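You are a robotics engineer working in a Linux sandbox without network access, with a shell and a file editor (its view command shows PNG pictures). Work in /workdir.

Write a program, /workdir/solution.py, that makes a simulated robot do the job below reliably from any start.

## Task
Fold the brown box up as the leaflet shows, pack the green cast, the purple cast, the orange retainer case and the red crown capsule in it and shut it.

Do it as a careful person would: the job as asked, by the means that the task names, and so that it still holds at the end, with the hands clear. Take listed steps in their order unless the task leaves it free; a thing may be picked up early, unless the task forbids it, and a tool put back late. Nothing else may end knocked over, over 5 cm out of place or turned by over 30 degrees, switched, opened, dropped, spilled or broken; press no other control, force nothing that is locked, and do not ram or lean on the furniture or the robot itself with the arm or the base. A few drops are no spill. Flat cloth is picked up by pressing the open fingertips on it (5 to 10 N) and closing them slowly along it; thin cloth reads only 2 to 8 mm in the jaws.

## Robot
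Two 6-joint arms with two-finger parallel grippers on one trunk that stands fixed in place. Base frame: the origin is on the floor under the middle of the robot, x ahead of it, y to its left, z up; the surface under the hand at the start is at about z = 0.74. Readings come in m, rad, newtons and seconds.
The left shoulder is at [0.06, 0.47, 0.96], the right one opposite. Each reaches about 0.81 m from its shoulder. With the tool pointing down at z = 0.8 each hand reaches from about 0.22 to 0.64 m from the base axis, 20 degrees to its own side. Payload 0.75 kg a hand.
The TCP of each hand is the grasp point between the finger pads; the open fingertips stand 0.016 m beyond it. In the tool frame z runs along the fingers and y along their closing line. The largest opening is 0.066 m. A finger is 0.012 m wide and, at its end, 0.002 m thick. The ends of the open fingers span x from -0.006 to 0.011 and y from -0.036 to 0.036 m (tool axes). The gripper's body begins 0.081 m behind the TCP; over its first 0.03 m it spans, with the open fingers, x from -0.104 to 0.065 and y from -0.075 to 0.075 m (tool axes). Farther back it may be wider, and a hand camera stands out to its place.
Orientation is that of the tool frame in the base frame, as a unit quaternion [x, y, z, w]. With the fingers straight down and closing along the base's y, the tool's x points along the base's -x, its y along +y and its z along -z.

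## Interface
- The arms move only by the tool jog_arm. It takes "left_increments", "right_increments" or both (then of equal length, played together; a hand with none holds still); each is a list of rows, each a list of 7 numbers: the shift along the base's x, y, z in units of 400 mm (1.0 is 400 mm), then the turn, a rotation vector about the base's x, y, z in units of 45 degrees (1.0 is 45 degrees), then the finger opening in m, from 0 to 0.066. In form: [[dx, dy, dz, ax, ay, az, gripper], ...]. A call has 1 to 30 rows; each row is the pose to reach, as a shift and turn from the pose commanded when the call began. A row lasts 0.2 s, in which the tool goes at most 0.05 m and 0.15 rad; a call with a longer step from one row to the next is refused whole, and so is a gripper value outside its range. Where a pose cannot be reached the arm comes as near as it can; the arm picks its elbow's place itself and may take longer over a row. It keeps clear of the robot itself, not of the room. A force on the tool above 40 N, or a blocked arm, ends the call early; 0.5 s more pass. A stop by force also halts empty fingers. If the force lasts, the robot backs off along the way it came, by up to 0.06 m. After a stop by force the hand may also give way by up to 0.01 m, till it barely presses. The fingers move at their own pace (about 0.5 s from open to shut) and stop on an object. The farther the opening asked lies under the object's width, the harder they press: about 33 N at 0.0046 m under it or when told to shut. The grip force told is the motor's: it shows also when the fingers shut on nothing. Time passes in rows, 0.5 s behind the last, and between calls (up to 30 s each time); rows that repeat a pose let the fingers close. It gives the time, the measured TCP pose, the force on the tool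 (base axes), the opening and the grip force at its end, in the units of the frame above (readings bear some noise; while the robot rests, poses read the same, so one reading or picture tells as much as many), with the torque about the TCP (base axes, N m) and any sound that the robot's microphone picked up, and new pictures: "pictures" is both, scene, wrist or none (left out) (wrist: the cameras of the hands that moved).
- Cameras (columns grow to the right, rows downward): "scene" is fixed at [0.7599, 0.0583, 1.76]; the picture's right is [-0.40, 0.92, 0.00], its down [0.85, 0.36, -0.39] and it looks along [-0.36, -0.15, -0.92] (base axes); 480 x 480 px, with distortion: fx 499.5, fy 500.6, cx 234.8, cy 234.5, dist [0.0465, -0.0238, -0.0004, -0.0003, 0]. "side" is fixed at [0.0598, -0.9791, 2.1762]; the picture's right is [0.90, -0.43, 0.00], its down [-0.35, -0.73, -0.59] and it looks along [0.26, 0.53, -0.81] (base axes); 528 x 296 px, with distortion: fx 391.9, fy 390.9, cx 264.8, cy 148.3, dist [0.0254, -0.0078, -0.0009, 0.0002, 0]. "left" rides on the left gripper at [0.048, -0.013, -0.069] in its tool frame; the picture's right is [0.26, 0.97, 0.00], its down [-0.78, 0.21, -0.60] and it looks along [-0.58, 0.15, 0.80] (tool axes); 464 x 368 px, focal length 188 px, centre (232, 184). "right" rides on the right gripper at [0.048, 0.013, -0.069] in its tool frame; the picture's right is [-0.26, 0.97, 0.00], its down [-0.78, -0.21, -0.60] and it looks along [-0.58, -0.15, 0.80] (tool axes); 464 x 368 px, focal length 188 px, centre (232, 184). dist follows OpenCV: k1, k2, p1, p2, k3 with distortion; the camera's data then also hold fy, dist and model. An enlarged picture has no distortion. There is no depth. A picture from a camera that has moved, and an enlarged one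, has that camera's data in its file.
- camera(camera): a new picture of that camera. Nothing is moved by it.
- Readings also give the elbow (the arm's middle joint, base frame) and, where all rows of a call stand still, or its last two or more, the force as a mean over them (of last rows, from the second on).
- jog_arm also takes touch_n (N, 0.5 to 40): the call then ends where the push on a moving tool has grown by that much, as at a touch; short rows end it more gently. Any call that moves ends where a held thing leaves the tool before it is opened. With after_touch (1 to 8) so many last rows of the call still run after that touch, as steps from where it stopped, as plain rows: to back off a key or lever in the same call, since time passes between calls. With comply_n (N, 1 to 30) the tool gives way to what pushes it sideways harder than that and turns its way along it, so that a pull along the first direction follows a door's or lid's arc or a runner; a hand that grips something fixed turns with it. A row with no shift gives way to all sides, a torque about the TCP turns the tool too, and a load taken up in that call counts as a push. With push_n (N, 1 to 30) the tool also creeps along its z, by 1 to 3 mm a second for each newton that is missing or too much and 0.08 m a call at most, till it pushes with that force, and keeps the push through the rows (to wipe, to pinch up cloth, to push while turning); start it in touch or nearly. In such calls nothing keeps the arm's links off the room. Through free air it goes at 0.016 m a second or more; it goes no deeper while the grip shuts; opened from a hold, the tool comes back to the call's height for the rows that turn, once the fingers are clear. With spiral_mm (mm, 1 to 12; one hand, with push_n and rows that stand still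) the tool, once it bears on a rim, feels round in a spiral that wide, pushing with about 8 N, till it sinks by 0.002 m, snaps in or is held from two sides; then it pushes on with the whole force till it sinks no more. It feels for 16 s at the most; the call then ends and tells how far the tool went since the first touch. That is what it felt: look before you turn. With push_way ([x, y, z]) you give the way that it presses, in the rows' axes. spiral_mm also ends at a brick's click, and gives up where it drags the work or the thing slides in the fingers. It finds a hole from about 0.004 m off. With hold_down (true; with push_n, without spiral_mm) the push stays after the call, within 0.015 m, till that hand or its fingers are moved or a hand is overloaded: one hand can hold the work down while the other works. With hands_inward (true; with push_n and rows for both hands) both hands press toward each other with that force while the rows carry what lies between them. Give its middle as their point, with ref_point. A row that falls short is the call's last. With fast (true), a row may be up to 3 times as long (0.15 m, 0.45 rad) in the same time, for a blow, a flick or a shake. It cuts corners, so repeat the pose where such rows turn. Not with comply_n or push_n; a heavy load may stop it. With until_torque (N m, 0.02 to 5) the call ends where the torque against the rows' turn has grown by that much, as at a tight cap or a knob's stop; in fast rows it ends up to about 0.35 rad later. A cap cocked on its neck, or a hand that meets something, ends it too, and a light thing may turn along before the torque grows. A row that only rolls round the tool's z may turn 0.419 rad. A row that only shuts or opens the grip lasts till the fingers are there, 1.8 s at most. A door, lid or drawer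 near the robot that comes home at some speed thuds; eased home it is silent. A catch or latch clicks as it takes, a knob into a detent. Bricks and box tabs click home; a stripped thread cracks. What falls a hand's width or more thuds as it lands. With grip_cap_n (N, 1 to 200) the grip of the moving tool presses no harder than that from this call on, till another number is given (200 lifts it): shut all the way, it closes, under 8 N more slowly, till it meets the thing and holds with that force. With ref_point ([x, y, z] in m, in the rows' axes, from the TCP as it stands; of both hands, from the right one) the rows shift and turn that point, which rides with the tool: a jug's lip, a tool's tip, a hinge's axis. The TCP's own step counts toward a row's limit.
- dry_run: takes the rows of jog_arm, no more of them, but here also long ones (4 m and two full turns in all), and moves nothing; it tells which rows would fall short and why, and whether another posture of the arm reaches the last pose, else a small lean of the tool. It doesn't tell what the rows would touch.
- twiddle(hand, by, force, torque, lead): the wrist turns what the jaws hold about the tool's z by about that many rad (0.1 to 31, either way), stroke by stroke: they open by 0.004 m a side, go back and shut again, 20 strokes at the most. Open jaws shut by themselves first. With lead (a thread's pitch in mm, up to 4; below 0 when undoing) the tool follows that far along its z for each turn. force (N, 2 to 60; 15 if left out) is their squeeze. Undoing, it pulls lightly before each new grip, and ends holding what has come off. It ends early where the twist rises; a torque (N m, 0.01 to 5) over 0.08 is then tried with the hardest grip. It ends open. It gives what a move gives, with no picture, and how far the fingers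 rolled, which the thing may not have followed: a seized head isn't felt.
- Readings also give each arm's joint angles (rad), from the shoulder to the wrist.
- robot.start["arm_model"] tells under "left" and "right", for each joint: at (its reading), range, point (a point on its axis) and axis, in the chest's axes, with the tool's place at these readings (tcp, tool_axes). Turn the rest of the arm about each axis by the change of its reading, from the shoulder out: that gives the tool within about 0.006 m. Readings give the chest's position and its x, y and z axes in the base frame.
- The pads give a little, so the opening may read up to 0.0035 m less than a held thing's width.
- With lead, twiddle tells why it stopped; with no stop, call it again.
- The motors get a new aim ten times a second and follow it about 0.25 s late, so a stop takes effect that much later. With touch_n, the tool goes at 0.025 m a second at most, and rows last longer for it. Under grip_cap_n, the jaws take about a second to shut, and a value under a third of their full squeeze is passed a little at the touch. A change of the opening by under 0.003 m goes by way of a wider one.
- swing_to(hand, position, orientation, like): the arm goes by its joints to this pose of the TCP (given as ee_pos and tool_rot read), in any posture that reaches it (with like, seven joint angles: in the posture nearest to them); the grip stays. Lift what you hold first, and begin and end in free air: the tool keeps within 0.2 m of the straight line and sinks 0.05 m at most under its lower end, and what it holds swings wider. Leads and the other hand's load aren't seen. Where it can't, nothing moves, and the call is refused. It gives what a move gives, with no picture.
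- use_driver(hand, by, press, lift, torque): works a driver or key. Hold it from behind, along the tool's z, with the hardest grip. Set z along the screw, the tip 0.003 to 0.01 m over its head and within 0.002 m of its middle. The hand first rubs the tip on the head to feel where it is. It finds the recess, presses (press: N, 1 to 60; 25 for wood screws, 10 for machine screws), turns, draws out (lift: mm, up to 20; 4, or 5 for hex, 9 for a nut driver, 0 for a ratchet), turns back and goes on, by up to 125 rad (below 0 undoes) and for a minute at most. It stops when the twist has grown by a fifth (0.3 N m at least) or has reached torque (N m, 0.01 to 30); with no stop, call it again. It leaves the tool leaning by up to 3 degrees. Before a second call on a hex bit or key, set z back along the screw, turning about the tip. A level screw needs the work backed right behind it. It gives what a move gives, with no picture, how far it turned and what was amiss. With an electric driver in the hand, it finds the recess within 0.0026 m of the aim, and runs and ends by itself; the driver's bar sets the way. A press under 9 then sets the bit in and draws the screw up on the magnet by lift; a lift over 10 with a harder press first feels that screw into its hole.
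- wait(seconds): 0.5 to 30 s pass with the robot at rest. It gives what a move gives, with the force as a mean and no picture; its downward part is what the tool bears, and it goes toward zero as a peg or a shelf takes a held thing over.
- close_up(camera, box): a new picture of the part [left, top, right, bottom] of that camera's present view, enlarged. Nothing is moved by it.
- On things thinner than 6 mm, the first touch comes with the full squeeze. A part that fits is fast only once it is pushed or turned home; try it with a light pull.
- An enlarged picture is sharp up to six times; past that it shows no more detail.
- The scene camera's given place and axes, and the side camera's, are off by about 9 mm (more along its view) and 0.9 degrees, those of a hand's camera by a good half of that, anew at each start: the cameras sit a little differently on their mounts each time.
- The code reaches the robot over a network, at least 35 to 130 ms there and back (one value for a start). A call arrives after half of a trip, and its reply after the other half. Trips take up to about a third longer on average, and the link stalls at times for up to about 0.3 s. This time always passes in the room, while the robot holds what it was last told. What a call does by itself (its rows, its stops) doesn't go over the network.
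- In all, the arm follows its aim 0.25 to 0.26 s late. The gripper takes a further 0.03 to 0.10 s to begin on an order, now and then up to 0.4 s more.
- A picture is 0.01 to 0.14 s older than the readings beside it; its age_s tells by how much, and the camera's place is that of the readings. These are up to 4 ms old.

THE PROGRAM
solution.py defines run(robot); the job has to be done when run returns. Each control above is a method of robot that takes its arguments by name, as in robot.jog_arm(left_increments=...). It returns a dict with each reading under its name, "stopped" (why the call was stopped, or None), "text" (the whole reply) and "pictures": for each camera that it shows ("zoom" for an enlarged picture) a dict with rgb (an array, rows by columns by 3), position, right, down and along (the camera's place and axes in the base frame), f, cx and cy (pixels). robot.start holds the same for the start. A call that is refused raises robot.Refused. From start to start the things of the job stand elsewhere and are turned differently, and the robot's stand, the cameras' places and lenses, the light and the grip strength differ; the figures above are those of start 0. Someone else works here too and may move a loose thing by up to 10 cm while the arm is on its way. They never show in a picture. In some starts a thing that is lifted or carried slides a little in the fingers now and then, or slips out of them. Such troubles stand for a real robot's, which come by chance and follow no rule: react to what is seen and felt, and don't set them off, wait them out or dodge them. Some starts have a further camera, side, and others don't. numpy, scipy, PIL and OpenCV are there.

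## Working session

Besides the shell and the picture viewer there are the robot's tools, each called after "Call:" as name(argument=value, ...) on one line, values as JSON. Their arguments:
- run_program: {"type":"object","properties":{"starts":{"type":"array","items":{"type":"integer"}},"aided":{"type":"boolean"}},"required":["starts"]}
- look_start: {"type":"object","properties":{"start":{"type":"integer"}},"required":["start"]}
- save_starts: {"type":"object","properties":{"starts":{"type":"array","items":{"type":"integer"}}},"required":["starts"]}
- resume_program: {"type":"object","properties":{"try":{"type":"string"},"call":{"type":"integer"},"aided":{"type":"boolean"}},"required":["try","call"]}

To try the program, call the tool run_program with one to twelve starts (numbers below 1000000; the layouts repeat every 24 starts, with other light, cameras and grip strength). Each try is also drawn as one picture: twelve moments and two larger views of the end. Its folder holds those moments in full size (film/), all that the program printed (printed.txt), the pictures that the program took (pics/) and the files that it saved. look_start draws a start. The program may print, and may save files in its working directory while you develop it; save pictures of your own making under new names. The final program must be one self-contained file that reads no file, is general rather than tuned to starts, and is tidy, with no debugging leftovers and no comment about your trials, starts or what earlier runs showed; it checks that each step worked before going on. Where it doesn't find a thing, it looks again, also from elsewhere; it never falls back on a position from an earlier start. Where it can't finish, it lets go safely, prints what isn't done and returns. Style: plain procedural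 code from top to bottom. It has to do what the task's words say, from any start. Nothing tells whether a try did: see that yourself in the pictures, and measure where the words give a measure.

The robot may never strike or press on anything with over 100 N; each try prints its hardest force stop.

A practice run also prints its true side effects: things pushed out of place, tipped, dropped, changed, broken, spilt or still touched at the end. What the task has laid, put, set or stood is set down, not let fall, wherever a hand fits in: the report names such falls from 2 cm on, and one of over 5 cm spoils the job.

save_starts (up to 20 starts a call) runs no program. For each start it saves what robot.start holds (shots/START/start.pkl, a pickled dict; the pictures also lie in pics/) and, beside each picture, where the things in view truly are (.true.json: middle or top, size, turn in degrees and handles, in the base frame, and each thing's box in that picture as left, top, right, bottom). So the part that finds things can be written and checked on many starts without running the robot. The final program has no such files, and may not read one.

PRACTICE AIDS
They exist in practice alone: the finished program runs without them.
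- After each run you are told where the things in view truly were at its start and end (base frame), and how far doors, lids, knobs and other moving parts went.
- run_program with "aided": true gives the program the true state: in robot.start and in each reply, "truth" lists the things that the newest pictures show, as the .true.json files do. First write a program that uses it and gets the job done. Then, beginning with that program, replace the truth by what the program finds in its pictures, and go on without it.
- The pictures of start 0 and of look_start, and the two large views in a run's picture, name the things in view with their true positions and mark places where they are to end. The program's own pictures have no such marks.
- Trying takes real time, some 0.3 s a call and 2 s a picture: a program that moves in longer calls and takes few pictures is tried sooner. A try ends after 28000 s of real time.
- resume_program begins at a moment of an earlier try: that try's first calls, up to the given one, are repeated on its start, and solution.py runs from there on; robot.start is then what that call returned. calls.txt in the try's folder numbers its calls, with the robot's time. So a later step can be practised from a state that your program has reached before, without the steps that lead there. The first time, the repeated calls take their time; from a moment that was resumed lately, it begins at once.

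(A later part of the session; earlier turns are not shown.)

```bash
cd /workdir && grep -n "def raise_back_wall" -A32 bak/src_038/e_job.py; grep -n "def tip_box" -A12 bak/src_038/*.py; grep -n "def sweep" -A22 bak/src_038/d_*.py; grep -n "def hold_front" -A10 bak/src_038/*.py
```

```text
207:def raise_back_wall():
208-    """Tip the box to get a finger under the flap, and lift the lid until the back wall stands against the ears."""
209-    axes = aim(-90, 36, 0)
210-    hinge, way = (np.array([0, 0.0816, 0.0015]), Y, UP), np.sign(axes[:, 1] @ Y)
211-    hold_front_wall()
212-    tip_box([6, 12], 2); truth()
213-    travel("left", finger_at(on_arc(hinge, 1.2, 0.25), axes, way, OPEN), OPEN, 0.12); truth()
214-    sweep("left", hinge, way, [(1.2, 0.25, axes, 0, 0), (1.2, 0.222, axes, 0, 0), (10, 0.222, axes, 0, 0)]); truth()
215-    tip_box([6, -4], 10); truth()
216-    print(sweep("left", hinge, way, [(10, 0.222, axes, 0, 1), (60, 0.22, axes, 0, 2)])); truth()
217-    print(sweep("left", hinge, way, [(60, 0.22, axes, 0, 2), (90, 0.216, axes, 0, 2)])); truth()
218-    print(sweep("left", hinge, way, [(90, 0.216, axes, 0, 2), (103, 0.216, axes, 0, 2)])); truth()
219-    now["robot"].wait(seconds=10); truth()
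220-    sweep("left", hinge, way, [(103, 0.216, axes, 0, 1), (50, 0.222, axes, 0, 0), (46, 0.27, axes, 0, 0)]); truth()
221-    tip_box([0], 14)
222-    now["angles"].update({"back wall": 43, "lid": 5})
223-
224-
225-def look_at_lid():
226-    park("left", 0.26)
227-    picture = overview()
228-    print(find_angle(picture, "back wall", np.arange(26, 70, 2)))
229-    print(track([picture], ("back wall", "lid"), (8, 4, 3)), now["box"], now["angles"])
230-
231-
232-def fold_wing(sign):
233-    name = SIDES[sign] + " wing"
234-
235-    def grip(angle):
236-        return name, (0.109 * sign, 0.245, CARD / 2), tool_axes(-Y - np.interp(angle, [30, 120], [0, 0.6]) * sign * X, -UP)
237-
238-    pinch("left", grip(0), OPEN, 0.26); truth()
239-    for a, b in ((0, 40), (40, 90), (90, 130), (130, 155)):
bak/src_038/e_job.py:201:def tip_box(angles, force):
bak/src_038/e_job.py-202-    """Tip the box about its front edge with the hand that holds the front wall."""
bak/src_038/e_job.py-203-    pivot = np.array([0, -0.083, 0])
bak/src_038/e_job.py-204-    move("right", [placed(pivot + rx(max(0, angle - 6)) @ [0, 0.0048, 0.016], aim(90, angle, 0)) for angle in angles], 0.008, force=-force * UP)
bak/src_038/e_job.py-205-
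bak/src_038/e_job.py-206-
bak/src_038/e_job.py-207-def raise_back_wall():
bak/src_038/e_job.py-208-    """Tip the box to get a finger under the flap, and lift the lid until the back wall stands against the ears."""
bak/src_038/e_job.py-209-    axes = aim(-90, 36, 0)
bak/src_038/e_job.py-210-    hinge, way = (np.array([0, 0.0816, 0.0015]), Y, UP), np.sign(axes[:, 1] @ Y)
bak/src_038/e_job.py-211-    hold_front_wall()
bak/src_038/e_job.py-212-    tip_box([6, 12], 2); truth()
bak/src_038/e_job.py-213-    travel("left", finger_at(on_arc(hinge, 1.2, 0.25), axes, way, OPEN), OPEN, 0.12); truth()
116:def sweep(hand, hinge, way, stages):
117-    """Lead a fingertip round a hinge.
118-
119-    A stage is the angle, the radius, the tool's axes, and the forces towards the hinge and round it.
120-    """
121-    path, forces = [], []
122-    for (a0, r0, axes0, *f0), (a1, r1, axes1, *f1) in zip(stages, stages[1:]):
123-        spin = turn_between(axes0, axes1)
124-        count = 1 + int(max(np.hypot(np.radians(a1 - a0) * r1, r1 - r0) / (0.004 + r1 / 60), np.linalg.norm(spin) / 0.06))
125-        for t in np.arange(1, count + 1) / count:
126-            angle, (inward, onward) = a0 + (a1 - a0) * t, np.add(f0, np.subtract(f1, f0) * t)
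127-            path.append(finger_at(on_arc(hinge, angle, r0 + (r1 - r0) * t), turn(spin * t) @ axes0, way, now[hand]["grip"]))
128-            forces.append(box_pose()[1] @ (on_arc(hinge, angle + 90, onward) - on_arc(hinge, angle, inward)))
129-    follow({hand: path}, forces={hand: np.array(forces)})
130-    return polar(fingertip(hand, way), hinge)
131-
132-
133-def hook_edge(hand, hinge, radius, axes, goal):
134-    """Lift an edge that lies on the table by the friction of a fingertip; gives the tip's angle and radius."""
135-    way = np.sign(axes[:, 1] @ hinge[1])
136-    for attempt, push in enumerate((6, 5, 7, 4, 6)):
137-        edge = on_arc(hinge, 0, radius)
138-        angle, start = polar(catch_edge(hand, edge, hinge[1], axes, push, 0.03 if attempt else 0.09), hinge)
bak/src_038/e_job.py:193:def hold_front_wall():
bak/src_038/e_job.py-194-    pose = placed((0, -0.0782, 0.016), aim(90, 0, 0))
bak/src_038/e_job.py-195-    travel("right", raised(pose, 0.045), 0.035)
bak/src_038/e_job.py-196-    move("right", [pose], 0.012)
bak/src_038/e_job.py-197-    follow({"right": [pose] * 3}, {"right": 0.0})
bak/src_038/e_job.py-198-    print("held", now["reply"]["right_gripper_width"])
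bak/src_038/e_job.py-199-
bak/src_038/e_job.py-200-
bak/src_038/e_job.py-201-def tip_box(angles, force):
bak/src_038/e_job.py-202-    """Tip the box about its front edge with the hand that holds the front wall."""
bak/src_038/e_job.py-203-    pivot = np.array([0, -0.083, 0])
```

```bash
cd /workdir && cat runs/041_start5/log.txt | cut -c1-200; echo ------------; cat runs/041_start12/log.txt | cut -c1-200
```

```text
## find the blank
   calibrate (312 208 185 150 183 116 161 169 145 161 144 142 125 312)  
  => True d(1 -4 -1.1)
MARK 01 t 66.4
## fold up the far side
   look  (378.4 40.2 -412.6) d(1 -4 -1.4)
   refine   d(0 -4 -1.3)
   catch_edge left (-362.6 226.4) w65.9 
   grip left 65.9  
   sweep left (36 217.3) w51.8 d(0 -6 -0.3) tilt2
   sweep left (14 223.1) w0.0 d(0 -6 -0.3) tilt2
   grip left 65.9  
   sweep left (14 241.1) w65.9 d(0 -6 -0.3) tilt2
Trying to fold up the far side: the fingertip does not hold the card's edge.
   look  (377.5 36.6 -405.0) d(0 -4 -0.8)
   refine   d(2 -6 -0.4) tilt2
   catch_edge left (-325.3 223.3) w65.9 
   grip left 64.8  
   sweep left (36 216.8) w48.8 d(19 -15 -0.4) tilt37 fs=37 ns=5 bw=11 fw=4
   sweep left (15 218.7) w13.7 d(4 -8 -0.4) tilt14 fs=14 ns=16 bw=3
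   grip left 65.5  
   sweep left (14 235.6) w65.5 d(3 -8 -0.4) tilt10 fs=10 ns=0
   look  (375.4 34.3 -406.9) d(1 -4 -0.7)
   refine   d(1 -4 -0.7) bw=0 fs=15
   catch_edge right (1.78 38.9) w65.9 
   sweep right (138 33.2) w65.9 d(-0 -3 -0.7) ffe=-11 fs=141 fbe=-11
   sweep right (143 33.5) w65.9 d(-0 -3 -0.7) ffe=-26 fs=146 fbe=-26
   sweep right (145 33.5) w65.9 d(-0 -3 -0.7) ffe=-33 fbe=-33
   bend right   d(-0 -3 -0.7) ffe=-41 fs=149 fbe=-41
   sweep right (68 59.8) w65.9 d(-0 -3 -0.7) ffe=-21 fs=89 fbe=-21
   find_angle far side 90  
   track 455 {'far side': (89, 78)}
  => True d(1 -4 -0.4)
MARK 02 t 254.2
## fold up the near side
   refine   d(1 -4 -0.4)
   check_pinch right  w1.9 d(1 -4 -0.4)
   pinch right  w1.9 d(1 -4 -0.4)
   check_pinch right  w1.9 d(-17 4 -0.4) tilt38 ns=38 bw=12 nw=4
   look  (374.1 35.7 -406.3) d(1 -4 -0.7) nw=1
   refine   d(1 -4 -0.7) ns=14 bw=0
   catch_edge left (-554.8 39.0) w65.9 
   sweep left (143 38.4) w65.9 d(1 -5 -1.7) nbe=-20 ns=145 nfe=-20
   sweep left (147 38.3) w65.9 d(1 -5 -1.7) nbe=-31 ns=148 nfe=-32
   bend left   d(1 -6 -1.7) nbe=-28 nfe=-28
   sweep left (70 60.9) w65.5 d(1 -6 -1.7) nbe=-14 ns=86 nfe=-14
   find_angle near side 75  
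   track 436 {'near side': (75, 25)}
Trying to fold up the near side: the near side does not stand.
   look  (374.2 33.2 -415.7) d(1 -3 -1.2)
   look  (375.8 47.1 -420.3) d(0 -4 -0.9)
   refine   d(-0 -4 -1.0)
   catch_edge left (3.63 29.8) w65.9 
   sweep left (146 38.0) w65.9 d(-0 -4 -1.0) nbe=-30 ns=148 nfe=-30
   bend left   d(-0 -4 -1.0) nbe=-36 nfe=-36
   sweep left (68 62.0) w65.9 d(-0 -4 -1.0) nbe=-19 ns=88 nfe=-19
   find_angle near side 75  
   track 448 {'near side': (75, 33)}
Trying to fold up the near side: the near side does not stand.
   look  (375.5 46.3 -423.2) d(0 -3 -0.8)
   refine   d(1 -4 -0.7)
   catch_edge left (1.56 31.9) w65.9 
   sweep left (146 38.2) w65.9 d(-0 -5 -0.7) nbe=-34 ns=149 nfe=-34
   bend left   d(-0 -5 -1.7) nbe=-40 nfe=-40
   sweep left (69 61.4) w65.9 d(-0 -5 -1.7) nbe=-21 ns=89 nfe=-21
   find_angle near side 75  
   track 448 {'near side': (76, 35)}
Trying to fold up the near side: the near side does not stand.
   look  (374.5 44.1 -428.8) d(1 -4 -1.4)
   refine   d(1 -4 -1.4)
   catch_edge left (2.83 32.9) w65.9 
   sweep left (147 37.9) w65.9 d(-0 -5 -1.4) nbe=-37 ns=150 nfe=-37
   bend left   d(-0 -5 -1.4) nbe=-43 nfe=-43
   sweep left (69 61.0) w65.9 d(-0 -5 -1.4) nbe=-23 ns=90 nfe=-23
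   find_angle near side 75  
   track 445 {'near side': (76, 36)}
Trying to fold up the near side: the near side does not stand.
  => False d(0 -4 -1.1)
Not done: fold up the near side, turn in the far front ear, turn in the near front ear, raise the front wall, roll the inner wall over, turn in the far back ear, turn in the near back ear, raise the b
------------
## find the blank
   calibrate (349 202 201 177 160 135 171 168 164 163 162 97 114 349)  
  => True d(-1 0 0.0)
MARK 01 t 67.1
## fold up the far side
   look  (375.6 38.9 -290.7) d(-2 0 0.7)
   look  (375.7 45.3 -444.0) d(-2 -0 0.4)
   refine   d(-1 -0 0.5)
   catch_edge left (13.7 227.5) w66.0 
   grip left 66.0  
   sweep left (36 217.3) w50.4 d(-1 -1 0.5) tilt2
   sweep left (15 223.1) w0.0 d(-1 -1 0.5) tilt2
   grip left 66.0  
   sweep left (14 240.6) w66.0 d(-1 -1 0.5) tilt2
Trying to fold up the far side: the fingertip does not hold the card's edge.
   look  (372.7 41.6 -450.6) d(-2 0 -0.2)
   refine   d(-1 -1 -0.1) tilt2
   catch_edge left (50.2 225.7) w66.0 
   grip left 66.0  
   sweep left (34 221.6) w65.5 d(13 -10 -0.1) tilt34 fs=34 ns=4 bw=10 fw=4
   sweep left (14 223.2) w64.1 d(2 -4 -0.1) tilt16 fs=16 bw=3
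   grip left 66.0  
   sweep left (14 236.2) w66.0 d(0 -3 -0.1) tilt9 fs=9 ns=1
   look  (371.9 38.5 -456.3) d(-1 1 0.1)
   refine   d(-1 1 0.2) bw=0 fs=13
   catch_edge right (0.78 41.5) w66.0 
   sweep right (138 34.8) w66.0 d(-2 1 0.2) ffe=-15 fs=142 fbe=-15
   sweep right (143 34.5) w66.0 d(-2 1 0.2) ffe=-29 fs=148 fbe=-29
   sweep right (147 34.4) w66.0 d(-2 1 0.2) ffe=-45 fs=152 fbe=-45
   bend right   d(-2 1 0.2) ffe=-68 fs=157 fbe=-68
   sweep right (68 59.3) w66.0 d(-2 1 0.2) ffe=-38 fs=94 fbe=-38
   find_angle far side 90  
   track 562 {'far side': (93, 72)}
  => True d(-1 0 0.3)
MARK 02 t 289.4
## fold up the near side
   refine   d(-1 0 0.3)
   check_pinch right  w2.0 d(-1 0 0.3)
   pinch right  w2.0 d(-1 0 0.3)
   check_pinch right  w2.0 d(-18 8 0.3) tilt37 fs=91 ns=37 bw=11 nw=4
   look  (370.2 38.8 -465.4) d(-1 0 0.7)
   refine   d(-1 -0 -0.3) ns=14 bw=0
   >> stopped in row 3 (left hand): the force on the tool passed its limit at 40 N (the readings are from after the stop); the commanded pose is now the measured one
   catch_edge left (2.31 42.3) w65.0 
   sweep left (153 23.0) w66.0 d(34 -32 -10.3) gre@[ 113 -243   18] y-95 t0 pur@[ 238 -285   18] y-95 t0 ora@[ 208 -204   17] y-95 t0 red@[ 147 -326   15] y-95 t0 ns=9
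   bend left   d(32 -28 -10.3) ns=6
   sweep left (58 62.1) w66.0 d(32 -28 -9.3) ns=13
   track 78 {}
   find_angle near side 90  
   track 93 {'near side': (72, 13)}
Trying to fold up the near side: the near side does not stand.
   look  (402.8 9.4 -0.64) d(-1 1 0.6)
   look  (361.8 52.9 -523.0) d(-2 0 -0.0) nw=1
   look  (355.3 52.9 -518.2) d(-1 0 -0.3)
   look  (364.4 50.9 -518.9) d(-1 0 -0.3)
   refine   d(-1 0 -0.3)
   catch_edge left (7 31.0) w66.0 
   sweep left (152 37.6) w66.0 d(23 -17 -0.3)
   bend left   d(23 -17 -0.3)
   sweep left (69 59.3) w66.0 d(23 -17 -0.3)
   find_angle near side 90  
   track 366 {'near side': (14, 65)}
Trying to fold up the near side: the near side does not stand.
   look  (388.5 34.1 -524.7) d(-1 -0 0.1)
   look  (363.2 51.5 -469.9) d(-1 -0 -0.1)
   look  (370.3 47.2 -471.5) d(-1 -0 0.0)
   refine   d(-1 -0 0.0)
   >> stopped in row 3 (left hand): the force on the tool passed its limit at 40 N (the readings are from after the stop); the commanded pose is now the measured one
   catch_edge left (2.27 45.4) w65.3 
   sweep left (153 27.9) w65.8 d(6 -5 1.0)
   bend left   d(6 -5 1.0)
   sweep left (61 60.6) w65.8 d(6 -5 1.0)
   find_angle near side 15  
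   track 575 {'near side': (14, 70)}
Trying to fold up the near side: the near side does not stand.
   look  (377.0 42.2 -461.8) d(-1 -0 0.5)
   refine   d(-1 -0 0.5)
   catch_edge left (8 29.9) w65.8 
   sweep left (151 37.7) w65.8 d(25 -15 -0.5) ns=16
   bend left   d(25 -15 -0.5)
   sweep left (68 60.7) w65.8 d(25 -15 -0.5)
   find_angle near side 90  
   track 164 {'near side': (73, 32)}
Trying to fold up the near side: the near side does not stand.
  => False d(14 -7 0.0)
Not done: fold up the near side, turn in the far front ear, turn in the near front ear, raise the front wall, roll the inner wall over, turn in the far back ear, turn in the near back ear, raise the b
```

```bash
cd /workdir && sed -n 1,165p runs/041_start22/log.txt | cut -c1-200
```

```text
## find the blank
   calibrate (322 183 164 183 126 112 155 158 135 144 124 155 110 322)  
  => True d(3 -0 -0.6)
MARK 01 t 66.8
## fold up the far side
   look  (430.7 34.0 -304.1) d(3 0 -0.6)
   look  (425.1 38.2 -362.7) d(3 -0 -0.2)
   look  (420.4 40.8 -387.7) d(3 0 0.2)
   refine   d(3 -0 0.2)
   catch_edge left (89.6 226.8) w66.1 
   grip left 57.0  
   sweep left (38 206.1) w20.3 d(6 -4 -0.8)
   sweep left (15 218.3) w0.0 d(5 -4 -0.8)
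   grip left 65.5  
   sweep left (14 236.0) w65.5 d(5 -4 -0.8)
Trying to fold up the far side: the fingertip does not hold the card's edge.
   look  (421.9 35.9 -396.9) d(3 0 -0.3)
   refine   d(3 -0 -0.2)
   catch_edge left (111.7 226.6) w66.1 
   grip left 53.9  
   sweep left (38 207.1) w26.2 d(8 -5 -0.2)
   sweep left (15 215.7) w0.0 d(8 -5 -0.2)
   grip left 66.1  
   sweep left (14 233.6) w66.1 d(8 -5 -0.2)
Trying to fold up the far side: the fingertip does not hold the card's edge.
   look  (425.4 30.0 -406.3) d(4 -0 0.3)
   look  (413.0 44.8 -421.2) d(3 0 0.1)
   refine   d(3 0 0.2)
   catch_edge left (73.2 226.7) w66.1 
   grip left 63.3  
   sweep left (35 215.3) w50.0 d(4 -4 0.2) tilt2
   sweep left (15 219.6) w0.0 d(4 -4 0.2) tilt2
   grip left 66.1  
   sweep left (14 237.7) w66.1 d(4 -4 0.2) tilt2
Trying to fold up the far side: the fingertip does not hold the card's edge.
   look  (412.0 39.9 -428.5) d(3 0 -0.4)
   refine   d(3 -1 -0.4) tilt2
   catch_edge left (61.4 224.7) w66.1 
   grip left 65.1  
   sweep left (36 216.9) w50.0 d(19 -11 -0.4) tilt37 fs=37 ns=5 bw=11 fw=4
   sweep left (15 219.7) w13.3 d(5 -4 -0.4) tilt14 fs=14 ns=18 bw=3
   grip left 66.1  
   sweep left (14 237.6) w66.1 d(3 -4 -0.4) tilt10 fs=10 ns=3
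   look  (410.1 36.6 -431.7) d(3 -1 -0.3)
   refine   d(3 0 -0.3) bw=0 fs=15
   catch_edge right (1.99 35.7) w66.1 
   sweep right (137 31.7) w66.1 d(3 0 -0.3) ffe=-12 fs=141 fbe=-12
   sweep right (142 31.7) w66.1 d(2 0 -0.3) ffe=-26 fs=146 fbe=-26
   sweep right (145 31.5) w66.1 d(2 0 -0.3) ffe=-34 fs=149 fbe=-34
   bend right   d(2 0 -0.3) ffe=-45 fbe=-45
   sweep right (68 60.2) w66.1 d(2 0 -0.3) ffe=-24 fs=90 fbe=-24
   find_angle far side 90  
   track 443 {'far side': (90, 76)}
  => True d(3 -1 0.1)
MARK 02 t 450.4
## fold up the near side
   refine   d(3 -1 0.2)
   check_pinch right  w1.8 d(3 -1 0.2) ns=0
   pinch right  w1.8 d(3 -1 0.2)
   check_pinch right  w1.8 d(-15 7 -0.8) tilt38 ns=38 bw=12 nw=4
   look  (407.6 37.3 -443.0) d(3 -0 -0.6) nw=1 ns=14
   refine   d(3 0 -0.6) bw=0
   catch_edge left (-7 50.6) w66.1 
   sweep left (156 31.8) w66.1 d(3 -1 -0.6) ns=18
   bend left   d(2 -2 -0.6)
   sweep left (69 60.0) w66.1 d(2 -2 -0.6)
   find_angle near side 20  
   track 434 {'near side': (19, 7)}
Trying to fold up the near side: the near side does not stand.
   look  (406.1 35.3 -444.7) d(3 -0 -0.5)
   refine   d(3 -1 -0.5)
   catch_edge left (-7 49.8) w66.1 
   sweep left (156 32.0) w66.1 d(2 -1 -0.5)
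   bend left   d(2 -2 -0.5)
   sweep left (70 61.0) w66.1 d(2 -2 -0.5)
   find_angle near side 10  
   track 440 {'near side': (20, 7)}
Trying to fold up the near side: the near side does not stand.
   look  (404.5 33.1 -446.7) d(3 -0 -0.4)
   look  (412.9 45.8 -428.9) d(3 0 -0.4)
   refine   d(3 -0 -0.4)
   catch_edge left (3.02 34.8) w66.1 
   sweep left (139 37.1) w66.1 d(3 -1 -0.4) nbe=-20 ns=144 nfe=-20
   sweep left (144 37.1) w66.1 d(3 -1 -0.4) nbe=-35 ns=149 nfe=-35
   sweep left (147 37.0) w66.1 d(3 -1 -0.4) nbe=-48 ns=152 nfe=-48
   bend left   d(3 -1 -0.4) nbe=-55 nfe=-55
   sweep left (69 60.7) w65.8 d(3 -1 -0.4) nbe=-30 ns=92 nfe=-30
   find_angle near side 90  
   track 446 {'near side': (91, 37)}
  => True d(3 0 -0.1)
MARK 03 t 713.1
## turn in the far front ear
   look  (396.4 27.0 -139.5) d(3 0 -0.0)
   look  (391.2 31.1 -70.2) d(3 -0 0.0) fw=1
   refine   d(3 -0 0.0)
   check_pinch right  w2.4 d(3 1 0.0) ffe=-16
   pinch right  w2.4 d(3 1 0.0)
   check_pinch right  w2.4 d(2 1 0.0) ffe=140
  => True d(1 1 -1.0) ffe=83
MARK 04 t 814.9
## turn in the near front ear
   look  (386.0 29.8 -48.8) d(3 0 -0.2)
   refine   d(3 -0 -0.2)
   check_pinch right  w1.8 d(3 -0 -0.2) nfe=-16
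   pinch right  w1.8 d(3 -0 -0.2)
   check_pinch right  w1.8 d(2 -0 -0.2) nfe=140 ns=89
  => True d(2 1 -0.2) nfe=83
MARK 05 t 895.2
## raise the front wall
   refine   d(3 0 -0.1)
   catch_edge right (-0.60 93.1) w66.1 
   sweep right (17 86.1) w65.8 d(3 0 -0.1)
   sweep right (45 87.2) w65.8 d(3 0 -0.1)
   sweep right (86 45.8) w65.8 d(3 0 -0.1)
   sweep right (52 114.8) w65.8 d(3 0 -0.1)
   find_angle front wall 4  
Trying to raise the front wall: the front wall stays down.
   look  (384.1 30.8 -49.0) d(4 0 -0.2)
   refine   d(3 0 -0.2)
   catch_edge right (-507.3 92.6) w66.1 
   sweep right (13 91.4) w66.1 d(3 1 -0.2) iw=6 wt=7 fw=8
   sweep right (43 88.7) w66.1 d(3 1 -0.2) iw=10 wt=11 fw=34
   sweep right (82 45.3) w66.1 d(3 1 -0.2) iw=1 wt=2 fw=81 ffe=88 nfe=89 fs=86
   sweep right (52 115.5) w65.8 d(3 1 -0.2) fw=44 ffe=83 nfe=83
   find_angle front wall 48  
  => True d(3 1 -0.2) ns=86
MARK 06 t 980.7
## roll the inner wall over
   lead right   d(3 1 -0.2) iw=57 fw=88 wt=97 nfe=90 ffe=90 fs=90 ns=90
   >> heard: click, click
   look  (384.0 32.3 -46.1) d(3 -0 -0.4)
  => True d(3 -0 -0.4)
MARK 07 t 1015.4
## turn in the far back ear
   check_pinch right  w8.4 d(3 -0 -0.4) iw=100 wt=81
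   pinch right  w8.4 d(3 -0 -0.4)
   look  (383.8 -26.0 -45.7) d(3 -0 -0.4)
   refine   d(3 -1 -0.4)
   check_pinch left  w2.1 d(2 0 0.6) tilt2 fbe=-17
   pinch left  w2.1 d(2 0 0.6) tilt2
   check_pinch left  w1.8 d(15 -14 7.6) tilt7 fbe=128 bw=4
  => True d(-33 80 -48.4) fbe=76 bw=-0 fs=89 fw=89 iw=98
MARK 08 t 1074.4
## turn in the near back ear
   track 1 {}
   track 5 {}
Trying to turn in the near back ear: the box is not where it was.
   look  (347.8 55.6 -0.89) d(3 -1 -0.2)
   check_pinch right  w8.4 d(3 0 -0.2)
   pinch right  w8.4 d(3 0 -0.2)
   look  (384.9 -25.9 -50.9) d(2 -0 -0.1)
   refine   d(2 -0 -0.1)
   check_pinch left  w1.8 d(1 -0 -0.1) nbe=-13
   pinch left  w1.8 d(1 -0 -0.1)
   check_pinch left  w2.4 d(1 -1 -1.1) nbe=137
  => True d(1 -1 -1.1) nbe=81 ns=89
MARK 09 t 1152.7
## raise the back wall
   check_pinch right  w8.4 d(2 -0 -1.1)
   pinch right  w8.4 d(2 -0 -1.1)
   refine   d(3 0 -0.7)
   sweep left (10 223.1) w66.1 d(-1 -3 0.3) tilt11 lid=-3
   sweep left (103 215.7) w66.1 d(-1 -2 -0.7)
   sweep left (46 270.2) w66.1 d(-0 -1 -0.7)
   find_angle back wall 4  
```

```bash
cd /workdir && cat runs/041_start0/log.txt | cut -c1-170 | head -30; ls runs/041_start12/pics | wc -l; grep -n "" runs/041_start12/calls.txt | sed -n 150,185p | cut -c1-170
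```

```text
## find the blank
   calibrate (348 209 205 232 117 135 193 188 185 183 109 139 166 348)  
  => True d(7 -2 -0.3)
MARK 01 t 69.0
## fold up the far side
   look  (393.6 33.4 -327.8) d(7 -1 -0.2)
   look  (376.4 44.5 -431.1) d(8 -2 -0.3)
   >> stopped in row 4 (right hand): the force on the tool passed its limit at 40 N (the readings are from after the stop); the commanded pose is now the measured one
   refine   d(8 -1 -0.3)
   >> stopped in row 3 (left hand): the force on the tool passed its limit at 40 N (the readings are from after the stop); the commanded pose is now the measured one
   catch_edge left (0.97 234.6) w65.7 
   grip left 0.0  
   sweep left (33 204.0) w0.0 d(15 -5 -1.3)
   sweep left (13 206.7) w0.0 d(15 -5 -1.3)
   grip left 66.1  
   sweep left (13 224.9) w66.1 d(15 -5 -1.3)
Trying to fold up the far side: the fingertip does not hold the card's edge.
   look  (382.4 40.2 -439.3) d(8 -1 -0.8)
   refine   d(8 -1 -0.8)
   catch_edge left (0.90 228.4) w66.1 
   grip left 46.4  
   sweep left (38 202.7) w13.7 d(16 -9 -1.8)
   sweep left (15 214.0) w0.0 d(16 -9 -1.8)
   grip left 65.7  
   sweep left (14 232.6) w65.7 d(16 -9 -1.8)
Trying to fold up the far side: the fingertip does not hold the card's edge.
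   look  (388.5 31.6 -455.7) d(8 -2 -0.9)
   look  (376.7 43.3 -457.3) d(8 -1 -0.8)
   refine   d(8 -2 -0.8)
   catch_edge left (0.91 228.8) w66.1 
238
150:150 297.5 s jog_arm
151:151 297.6 s close_up
152:152 297.9 s close_up
153:153 301.7 s jog_arm
154:154 303.1 s jog_arm
155:155 304.3 s jog_arm
156:156 304.4 s close_up
157:157 304.6 s close_up
158:158 308.0 s jog_arm
159:159 312.6 s wait
160:160 312.7 s close_up
161:161 315.0 s jog_arm
162:162 318.0 s jog_arm
163:163 319.8 s jog_arm
164:164 325.1 s jog_arm
165:165 328.9 s jog_arm
166:166 329.0 s camera
167:167 329.4 s close_up
168:168 329.6 s close_up
169:169 333.7 s jog_arm
170:170 335.1 s jog_arm
171:171 336.5 s jog_arm
172:172 336.6 s close_up
173:173 336.9 s close_up
174:174 342.4 s jog_arm
175:175 344.0 s jog_arm
176:176 345.2 s jog_arm
177:177 350.4 s jog_arm
178:178 350.5 s close_up
179:179 351.6 s jog_arm
180:180 366.2 s wait
181:181 366.3 s close_up
182:182 369.9 s jog_arm
183:183 370.1 s close_up
184:184 371.1 s jog_arm
185:185 371.9 s swing_to
```

```bash
cd /workdir && ls runs/041_start12/pics | grep png | tr '\n' ' '; ls runs/041_start12/film; grep -n "" runs/041_start12/calls.txt | sed -n 186,260p | awk '{print $2,$4}' | tr '\n' ';'
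```

```text
000_left.png 000_right.png 000_scene.png 000_side.png 003_scene.png 004_zoom.png 006_right.png 009_right.png 010_right.png 011_zoom.png 012_zoom.png 014_right.png 017_right.png 019_right.png 022_right.png 026_left.png 028_left.png 030_left.png 031_zoom.png 032_zoom.png 034_left.png 036_left.png 039_left.png 042_left.png 045_zoom.png 046_zoom.png 067_scene.png 068_zoom.png 069_zoom.png 088_scene.png 089_zoom.png 090_zoom.png 095_zoom.png 096_zoom.png 104_zoom.png 107_zoom.png 111_zoom.png 116_scene.png 117_zoom.png 118_zoom.png 122_zoom.png 123_zoom.png 131_zoom.png 134_zoom.png 137_zoom.png 142_scene.png 143_zoom.png 144_zoom.png 148_zoom.png 149_zoom.png 155_zoom.png 157_zoom.png 159_zoom.png 163_zoom.png 165_zoom.png 170_zoom.png 173_right.png 175_zoom.png 181_zoom.png 182_zoom.png 186_zoom.png 187_zoom.png 191_zoom.png 197_scene.png 198_zoom.png 199_zoom.png 203_zoom.png 204_zoom.png 210_zoom.png 213_zoom.png 216_zoom.png 222_zoom.png 225_right.png 229_scene.png 230_zoom.png 231_zoom.png 250_scene.png 251_zoom.png 252_zoom.png 271_scene.png 272_zoom.png 273_zoom.png 292_scene.png 293_zoom.png 294_zoom.png 298_zoom.png 299_zoom.png 304_zoom.png 308_zoom.png 310_zoom.png 314_zoom.png 317_right.png 320_scene.png 321_zoom.png 322_zoom.png 341_scene.png 342_zoom.png 343_zoom.png 362_scene.png 363_zoom.png 364_zoom.png 368_zoom.png 369_zoom.png 374_zoom.png 378_zoom.png 380_zoom.png 386_zoom.png 389_right.png 392_scene.png 393_zoom.png 394_zoom.png 398_zoom.png 399_zoom.png 404_zoom.png 408_zoom.png 410_zoom.png 414_zoom.png 417_right.png 419_zoom.png 00_0s.png
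01_37s.png
02_77s.png
03_110s.png
04_154s.png
05_213s.png
06_313s.png
07_417s.png
08_560s.png
09_627s.png
10_709s.png
11_808s.png
376.8 jog_arm;378.6 jog_arm;382.6 jog_arm;382.8 close_up;386.2 jog_arm;387.3 wait;387.4 camera;393.5 jog_arm;395.1 jog_arm;395.2 camera;395.6 close_up;396.0 close_up;397.6 jog_arm;401.6 jog_arm;406.5 jog_arm;408.1 jog_arm;412.1 jog_arm;413.4 jog_arm;414.8 jog_arm;416.6 jog_arm;419.1 jog_arm;421.1 jog_arm;422.9 jog_arm;424.1 jog_arm;425.1 jog_arm;427.0 jog_arm;428.8 jog_arm;432.0 jog_arm;436.3 jog_arm;436.4 camera;436.7 close_up;437.0 close_up;438.7 jog_arm;442.9 jog_arm;447.7 jog_arm;449.4 jog_arm;453.0 jog_arm;454.4 jog_arm;455.8 jog_arm;457.2 jog_arm;459.7 jog_arm;461.7 jog_arm;463.5 jog_arm;464.6 jog_arm;465.6 jog_arm;467.4 jog_arm;469.2 jog_arm;472.4 jog_arm;476.7 jog_arm;476.8 camera;477.1 close_up;477.5 close_up;479.3 jog_arm;483.6 jog_arm;488.4 jog_arm;490.0 jog_arm;493.5 jog_arm;494.9 jog_arm;496.3 jog_arm;497.9 jog_arm;500.5 jog_arm;502.5 jog_arm;504.5 jog_arm;505.7 jog_arm;506.7 jog_arm;508.8 jog_arm;510.6 jog_arm;513.8 jog_arm;518.1 jog_arm;518.2 camera;518.6 close_up;518.9 close_up;523.4 jog_arm;528.4 jog_arm;529.8 jog_arm;
```

```bash
cd /workdir/runs/041_start12/pics && python3 ../../../dev/mont.py 3 480 204_zoom.png 210_zoom.png 299_zoom.png 304_zoom.png 404_zoom.png 408_zoom.png; ls -la /workdir/tmp/a.png tmp/a.png 2>/dev/null; cat ../../../dev/mont.py
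```

```text
-rw-r--r-- 1 agent agent 2190802 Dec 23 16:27 /workdir/tmp/a.png
import sys,cv2,numpy as np,glob
# mont.py out cols scale files...
cols=int(sys.argv[1]);h=int(sys.argv[2]);ims=[]
for f in sys.argv[3:]:
    im=cv2.imread(f);im=(255*(im/255.)**0.8).astype('u1');s=h/im.shape[0];im=cv2.resize(im,None,fx=s,fy=s,interpolation=cv2.INTER_AREA if s<1 else cv2.INTER_CUBIC)
    cv2.putText(im,f.split('/')[-1][:-4],(3,14),0,0.5,(0,255,255),1);ims.append(im)
W=max(i.shape[1] for i in ims);ims=[np.pad(i[:h],((0,h-min(h,i.shape[0])),(0,W-i.shape[1]),(0,0))) for i in ims]
while len(ims)%cols: ims.append(ims[0]*0)
cv2.imwrite('/workdir/tmp/a.png',np.vstack([np.hstack(ims[i:i+cols]) for i in range(0,len(ims),cols)]))
```

View /workdir/tmp/a.png

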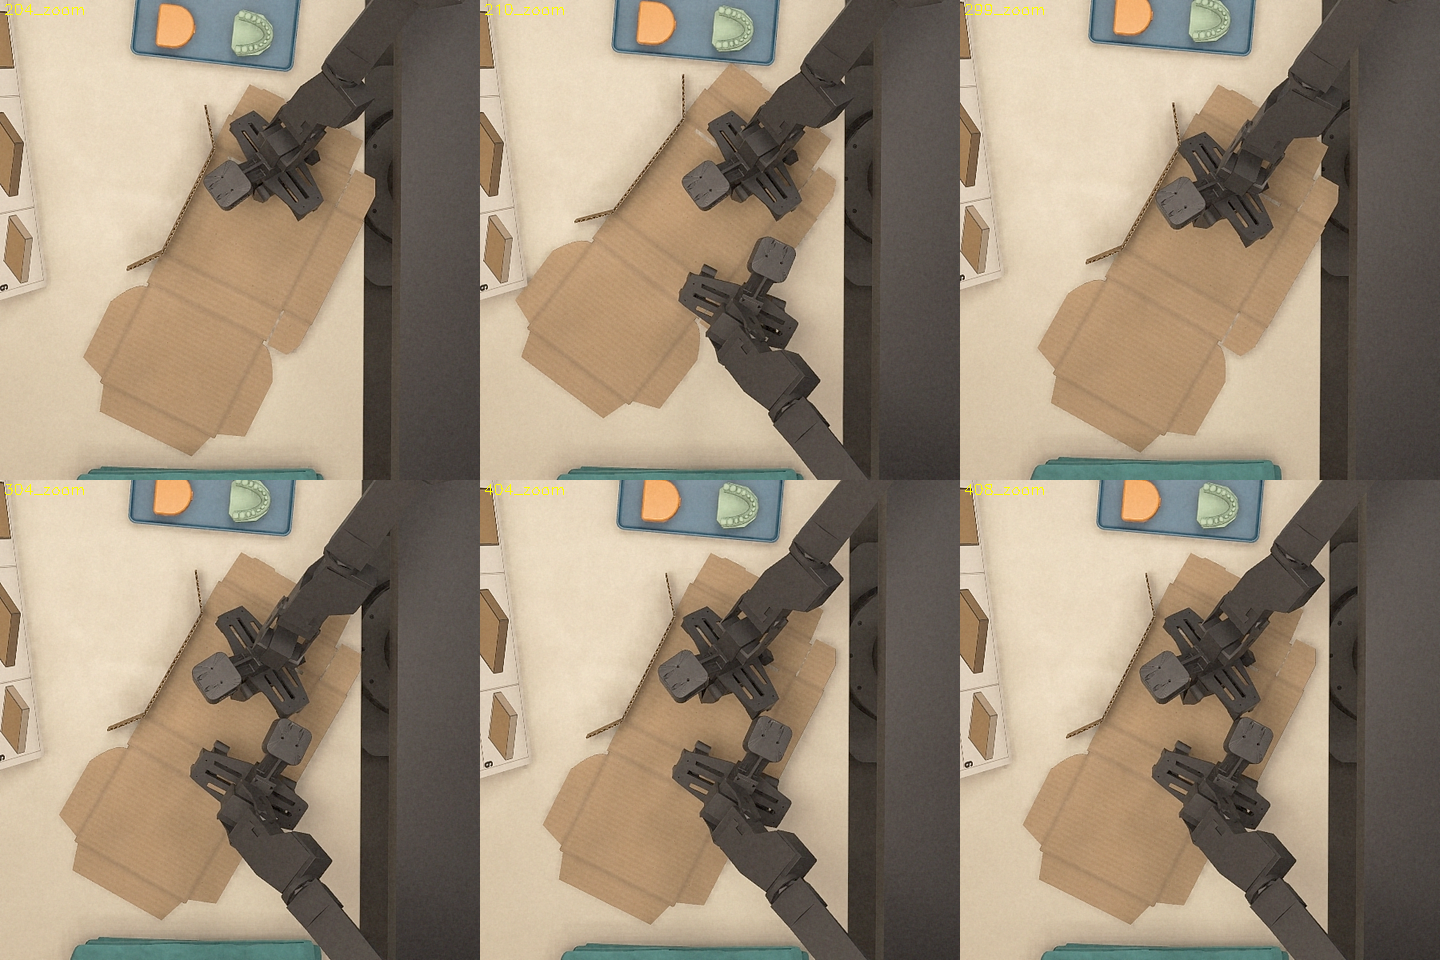

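```bash
cd /workdir/runs/041_start22 && awk '$2>1150 && $2<1215' calls.txt | awk '{print $1,$2,$4}' | tr '\n' ';'; echo; ls pics | grep png | awk -F_ '$1>520' | tr '\n' ' '; sed -n 166,175p log.txt; grep -n "sweep\|tilt\|T (" ../036_start3/log.txt | sed -n 1,40p | cut -c1-170
```

```text
567 1151.5 jog_arm;568 1151.6 close_up;569 1152.7 wait;570 1156.4 jog_arm;571 1158.2 jog_arm;572 1161.5 jog_arm;573 1164.9 jog_arm;574 1166.5 jog_arm;575 1167.8 jog_arm;576 1167.9 close_up;577 1168.0 close_up;578 1168.8 jog_arm;579 1169.0 close_up;580 1169.3 close_up;581 1170.7 jog_arm;582 1174.0 jog_arm;583 1176.4 jog_arm;584 1176.5 close_up;585 1178.2 jog_arm;586 1184.9 jog_arm;587 1189.1 jog_arm;588 1189.2 close_up;589 1199.8 wait;590 1206.6 jog_arm;591 1208.0 jog_arm;592 1208.2 close_up;593 1209.3 jog_arm;594 1211.8 jog_arm;595 1211.9 close_up;
522_zoom.png 525_right.png 526_zoom.png 527_zoom.png 533_zoom.png 541_scene.png 542_zoom.png 543_zoom.png 544_zoom.png 549_zoom.png 550_zoom.png 554_scene.png 555_zoom.png 556_zoom.png 560_zoom.png 561_zoom.png 565_zoom.png 566_zoom.png 570_zoom.png 573_zoom.png 579_zoom.png 580_left.png 581_right.png 586_scene.png 587_zoom.png 588_zoom.png 592_zoom.png 593_zoom.png 597_scene.png 598_zoom.png 599_zoom.png 603_zoom.png 604_zoom.png 608_zoom.png 609_zoom.png 613_zoom.png 616_zoom.png 624_zoom.png 625_zoom.png 628_zoom.png 629_zoom.png 633_zoom.png 637_zoom.png 641_zoom.png 644_zoom.png 647_scene.png 648_zoom.png 649_zoom.png 653_zoom.png 654_zoom.png 656_zoom.png 657_zoom.png 661_zoom.png 665_zoom.png 669_zoom.png 672_zoom.png 675_scene.png 676_zoom.png 677_zoom.png 681_zoom.png 682_zoom.png 684_zoom.png 685_zoom.png 689_zoom.png 693_zoom.png 697_zoom.png 700_zoom.png 703_scene.png 704_zoom.png 705_zoom.png 709_zoom.png 710_zoom.png 712_zoom.png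 713_zoom.png 717_zoom.png 721_zoom.png 725_zoom.png 728_zoom.png 729_zoom.png    track 151 {'back wall': (0, 8), 'lid': (11, 4)}
Trying to raise the back wall: the back wall stays down.
   look  (381.1 -27.4 -61.2) d(2 -1 -0.5) lid=11
   check_pinch right  w8.4 d(3 0 -0.5)
   pinch right  w8.4 d(3 0 -0.5)
   refine   d(2 -1 -0.6)
   sweep left (11 223.1) w66.1 d(2 -3 -0.6) tilt11 lid=7
   sweep left (104 215.7) w66.1 d(3 -3 -0.6)
   sweep left (46 269.7) w66.1 d(3 -2 -0.6)
   find_angle back wall 4  
2:      T ([0.39, -0.021, 0.757], -3.0, 11) fbe=83 nbe=83
3:      T ([0.39, -0.021, 0.757], -3.0, 11) lid=-4
4:      T ([0.39, -0.022, 0.757], -3.0, 11) lid=-2
5:      T ([0.39, -0.022, 0.741], -3.0, 0) lid=7 fbe=83
7:      T ([0.39, -0.022, 0.741], -3.0, 0) flap=2 lid=21 fbe=87
9:      T ([0.39, -0.022, 0.741], -3.0, 0) flap=2 lid=20 bw=74
11:      T ([0.39, -0.022, 0.741], -3.0, 0) flap=2 lid=19 bw=88
12:      T ([0.39, -0.021, 0.741], -3.0, 0) flap=2 lid=17 bw=90
13:      T ([0.39, -0.021, 0.741], -3.0, 0) lid=7 fbe=87 nbe=85
16:      T ([0.39, -0.021, 0.742], -3.0, 0) fbe=87 nbe=85 bw=44 lid=7
19:      T ([0.39, -0.022, 0.742], -3.0, 0) lid=7 fbe=87 nbe=85
20:      T ([0.39, -0.022, 0.742], -3.0, 0) fw=38 lid=9 fbe=87 nbe=85
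22:      T ([0.389, -0.022, 0.742], -3.0, 0) fw=89 lid=11 fbe=87 nbe=85
24:      T ([0.389, -0.022, 0.742], -3.0, 0) fw=129 lid=12 fbe=86 bw=42
26:      T ([0.389, -0.022, 0.742], -3.0, 0) fw=146 flap=-30 fbe=87 bw=45
28:      T ([0.389, -0.023, 0.743], -3.0, 1) fw=147 flap=-28 fbe=87 bw=45
29:      T ([0.39, -0.024, 0.741], -3.0, 0) fw=88 flap=-5 lid=4 fbe=87
33:      T ([0.39, -0.024, 0.742], -3.0, 0) flap=-5 lid=3 nbe=85 fbe=87
34:      T ([0.39, -0.024, 0.743], -3.0, 1) nw=37 flap=-5 lid=3 nbe=85 fbe=87
36:      T ([0.39, -0.024, 0.742], -3.0, 0) nw=88 flap=-5 lid=10 nbe=85 fbe=86
38:      T ([0.391, -0.023, 0.742], -4.0, 0) nw=129 flap=-9 lid=9 nbe=85 fw=88
40:      T ([0.391, -0.024, 0.742], -4.0, 0) nw=143 flap=-17 lid=-14 fw=88 nbe=86
42:      T ([0.393, -0.026, 0.743], -4.0, 1) nw=144 flap=-14 lid=-15 fw=88 nbe=86
43:      T ([0.392, -0.026, 0.741], -3.0, 0) nw=86 flap=-4 lid=-4 fbe=86
48:      T ([0.391, -0.026, 0.741], -3.0, 0) lid=-3 fw=88 nw=86
49:      T ([0.391, -0.025, 0.741], -3.0, 0) flap=50 fw=88 nw=86 fbe=86
50:      T ([0.391, -0.025, 0.741], -3.0, 0) flap=100 fw=88 nw=86
51:      T ([0.391, -0.025, 0.741], -3.0, 0) flap=56 fw=88 nw=86 fbe=87
52:      T ([0.391, -0.025, 0.741], -3.0, 0) flap=56 fw=88 nw=86 fbe=86
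53:      T ([0.391, -0.025, 0.741], -3.0, 0) flap=56 nw=86 fw=88
```

```bash
cd /workdir/runs/041_start22/pics && python3 ../../../dev/mont.py 3 420 628_zoom.png 633_zoom.png 637_zoom.png 641_zoom.png 644_zoom.png 648_zoom.png
```

```text
(no output)
```

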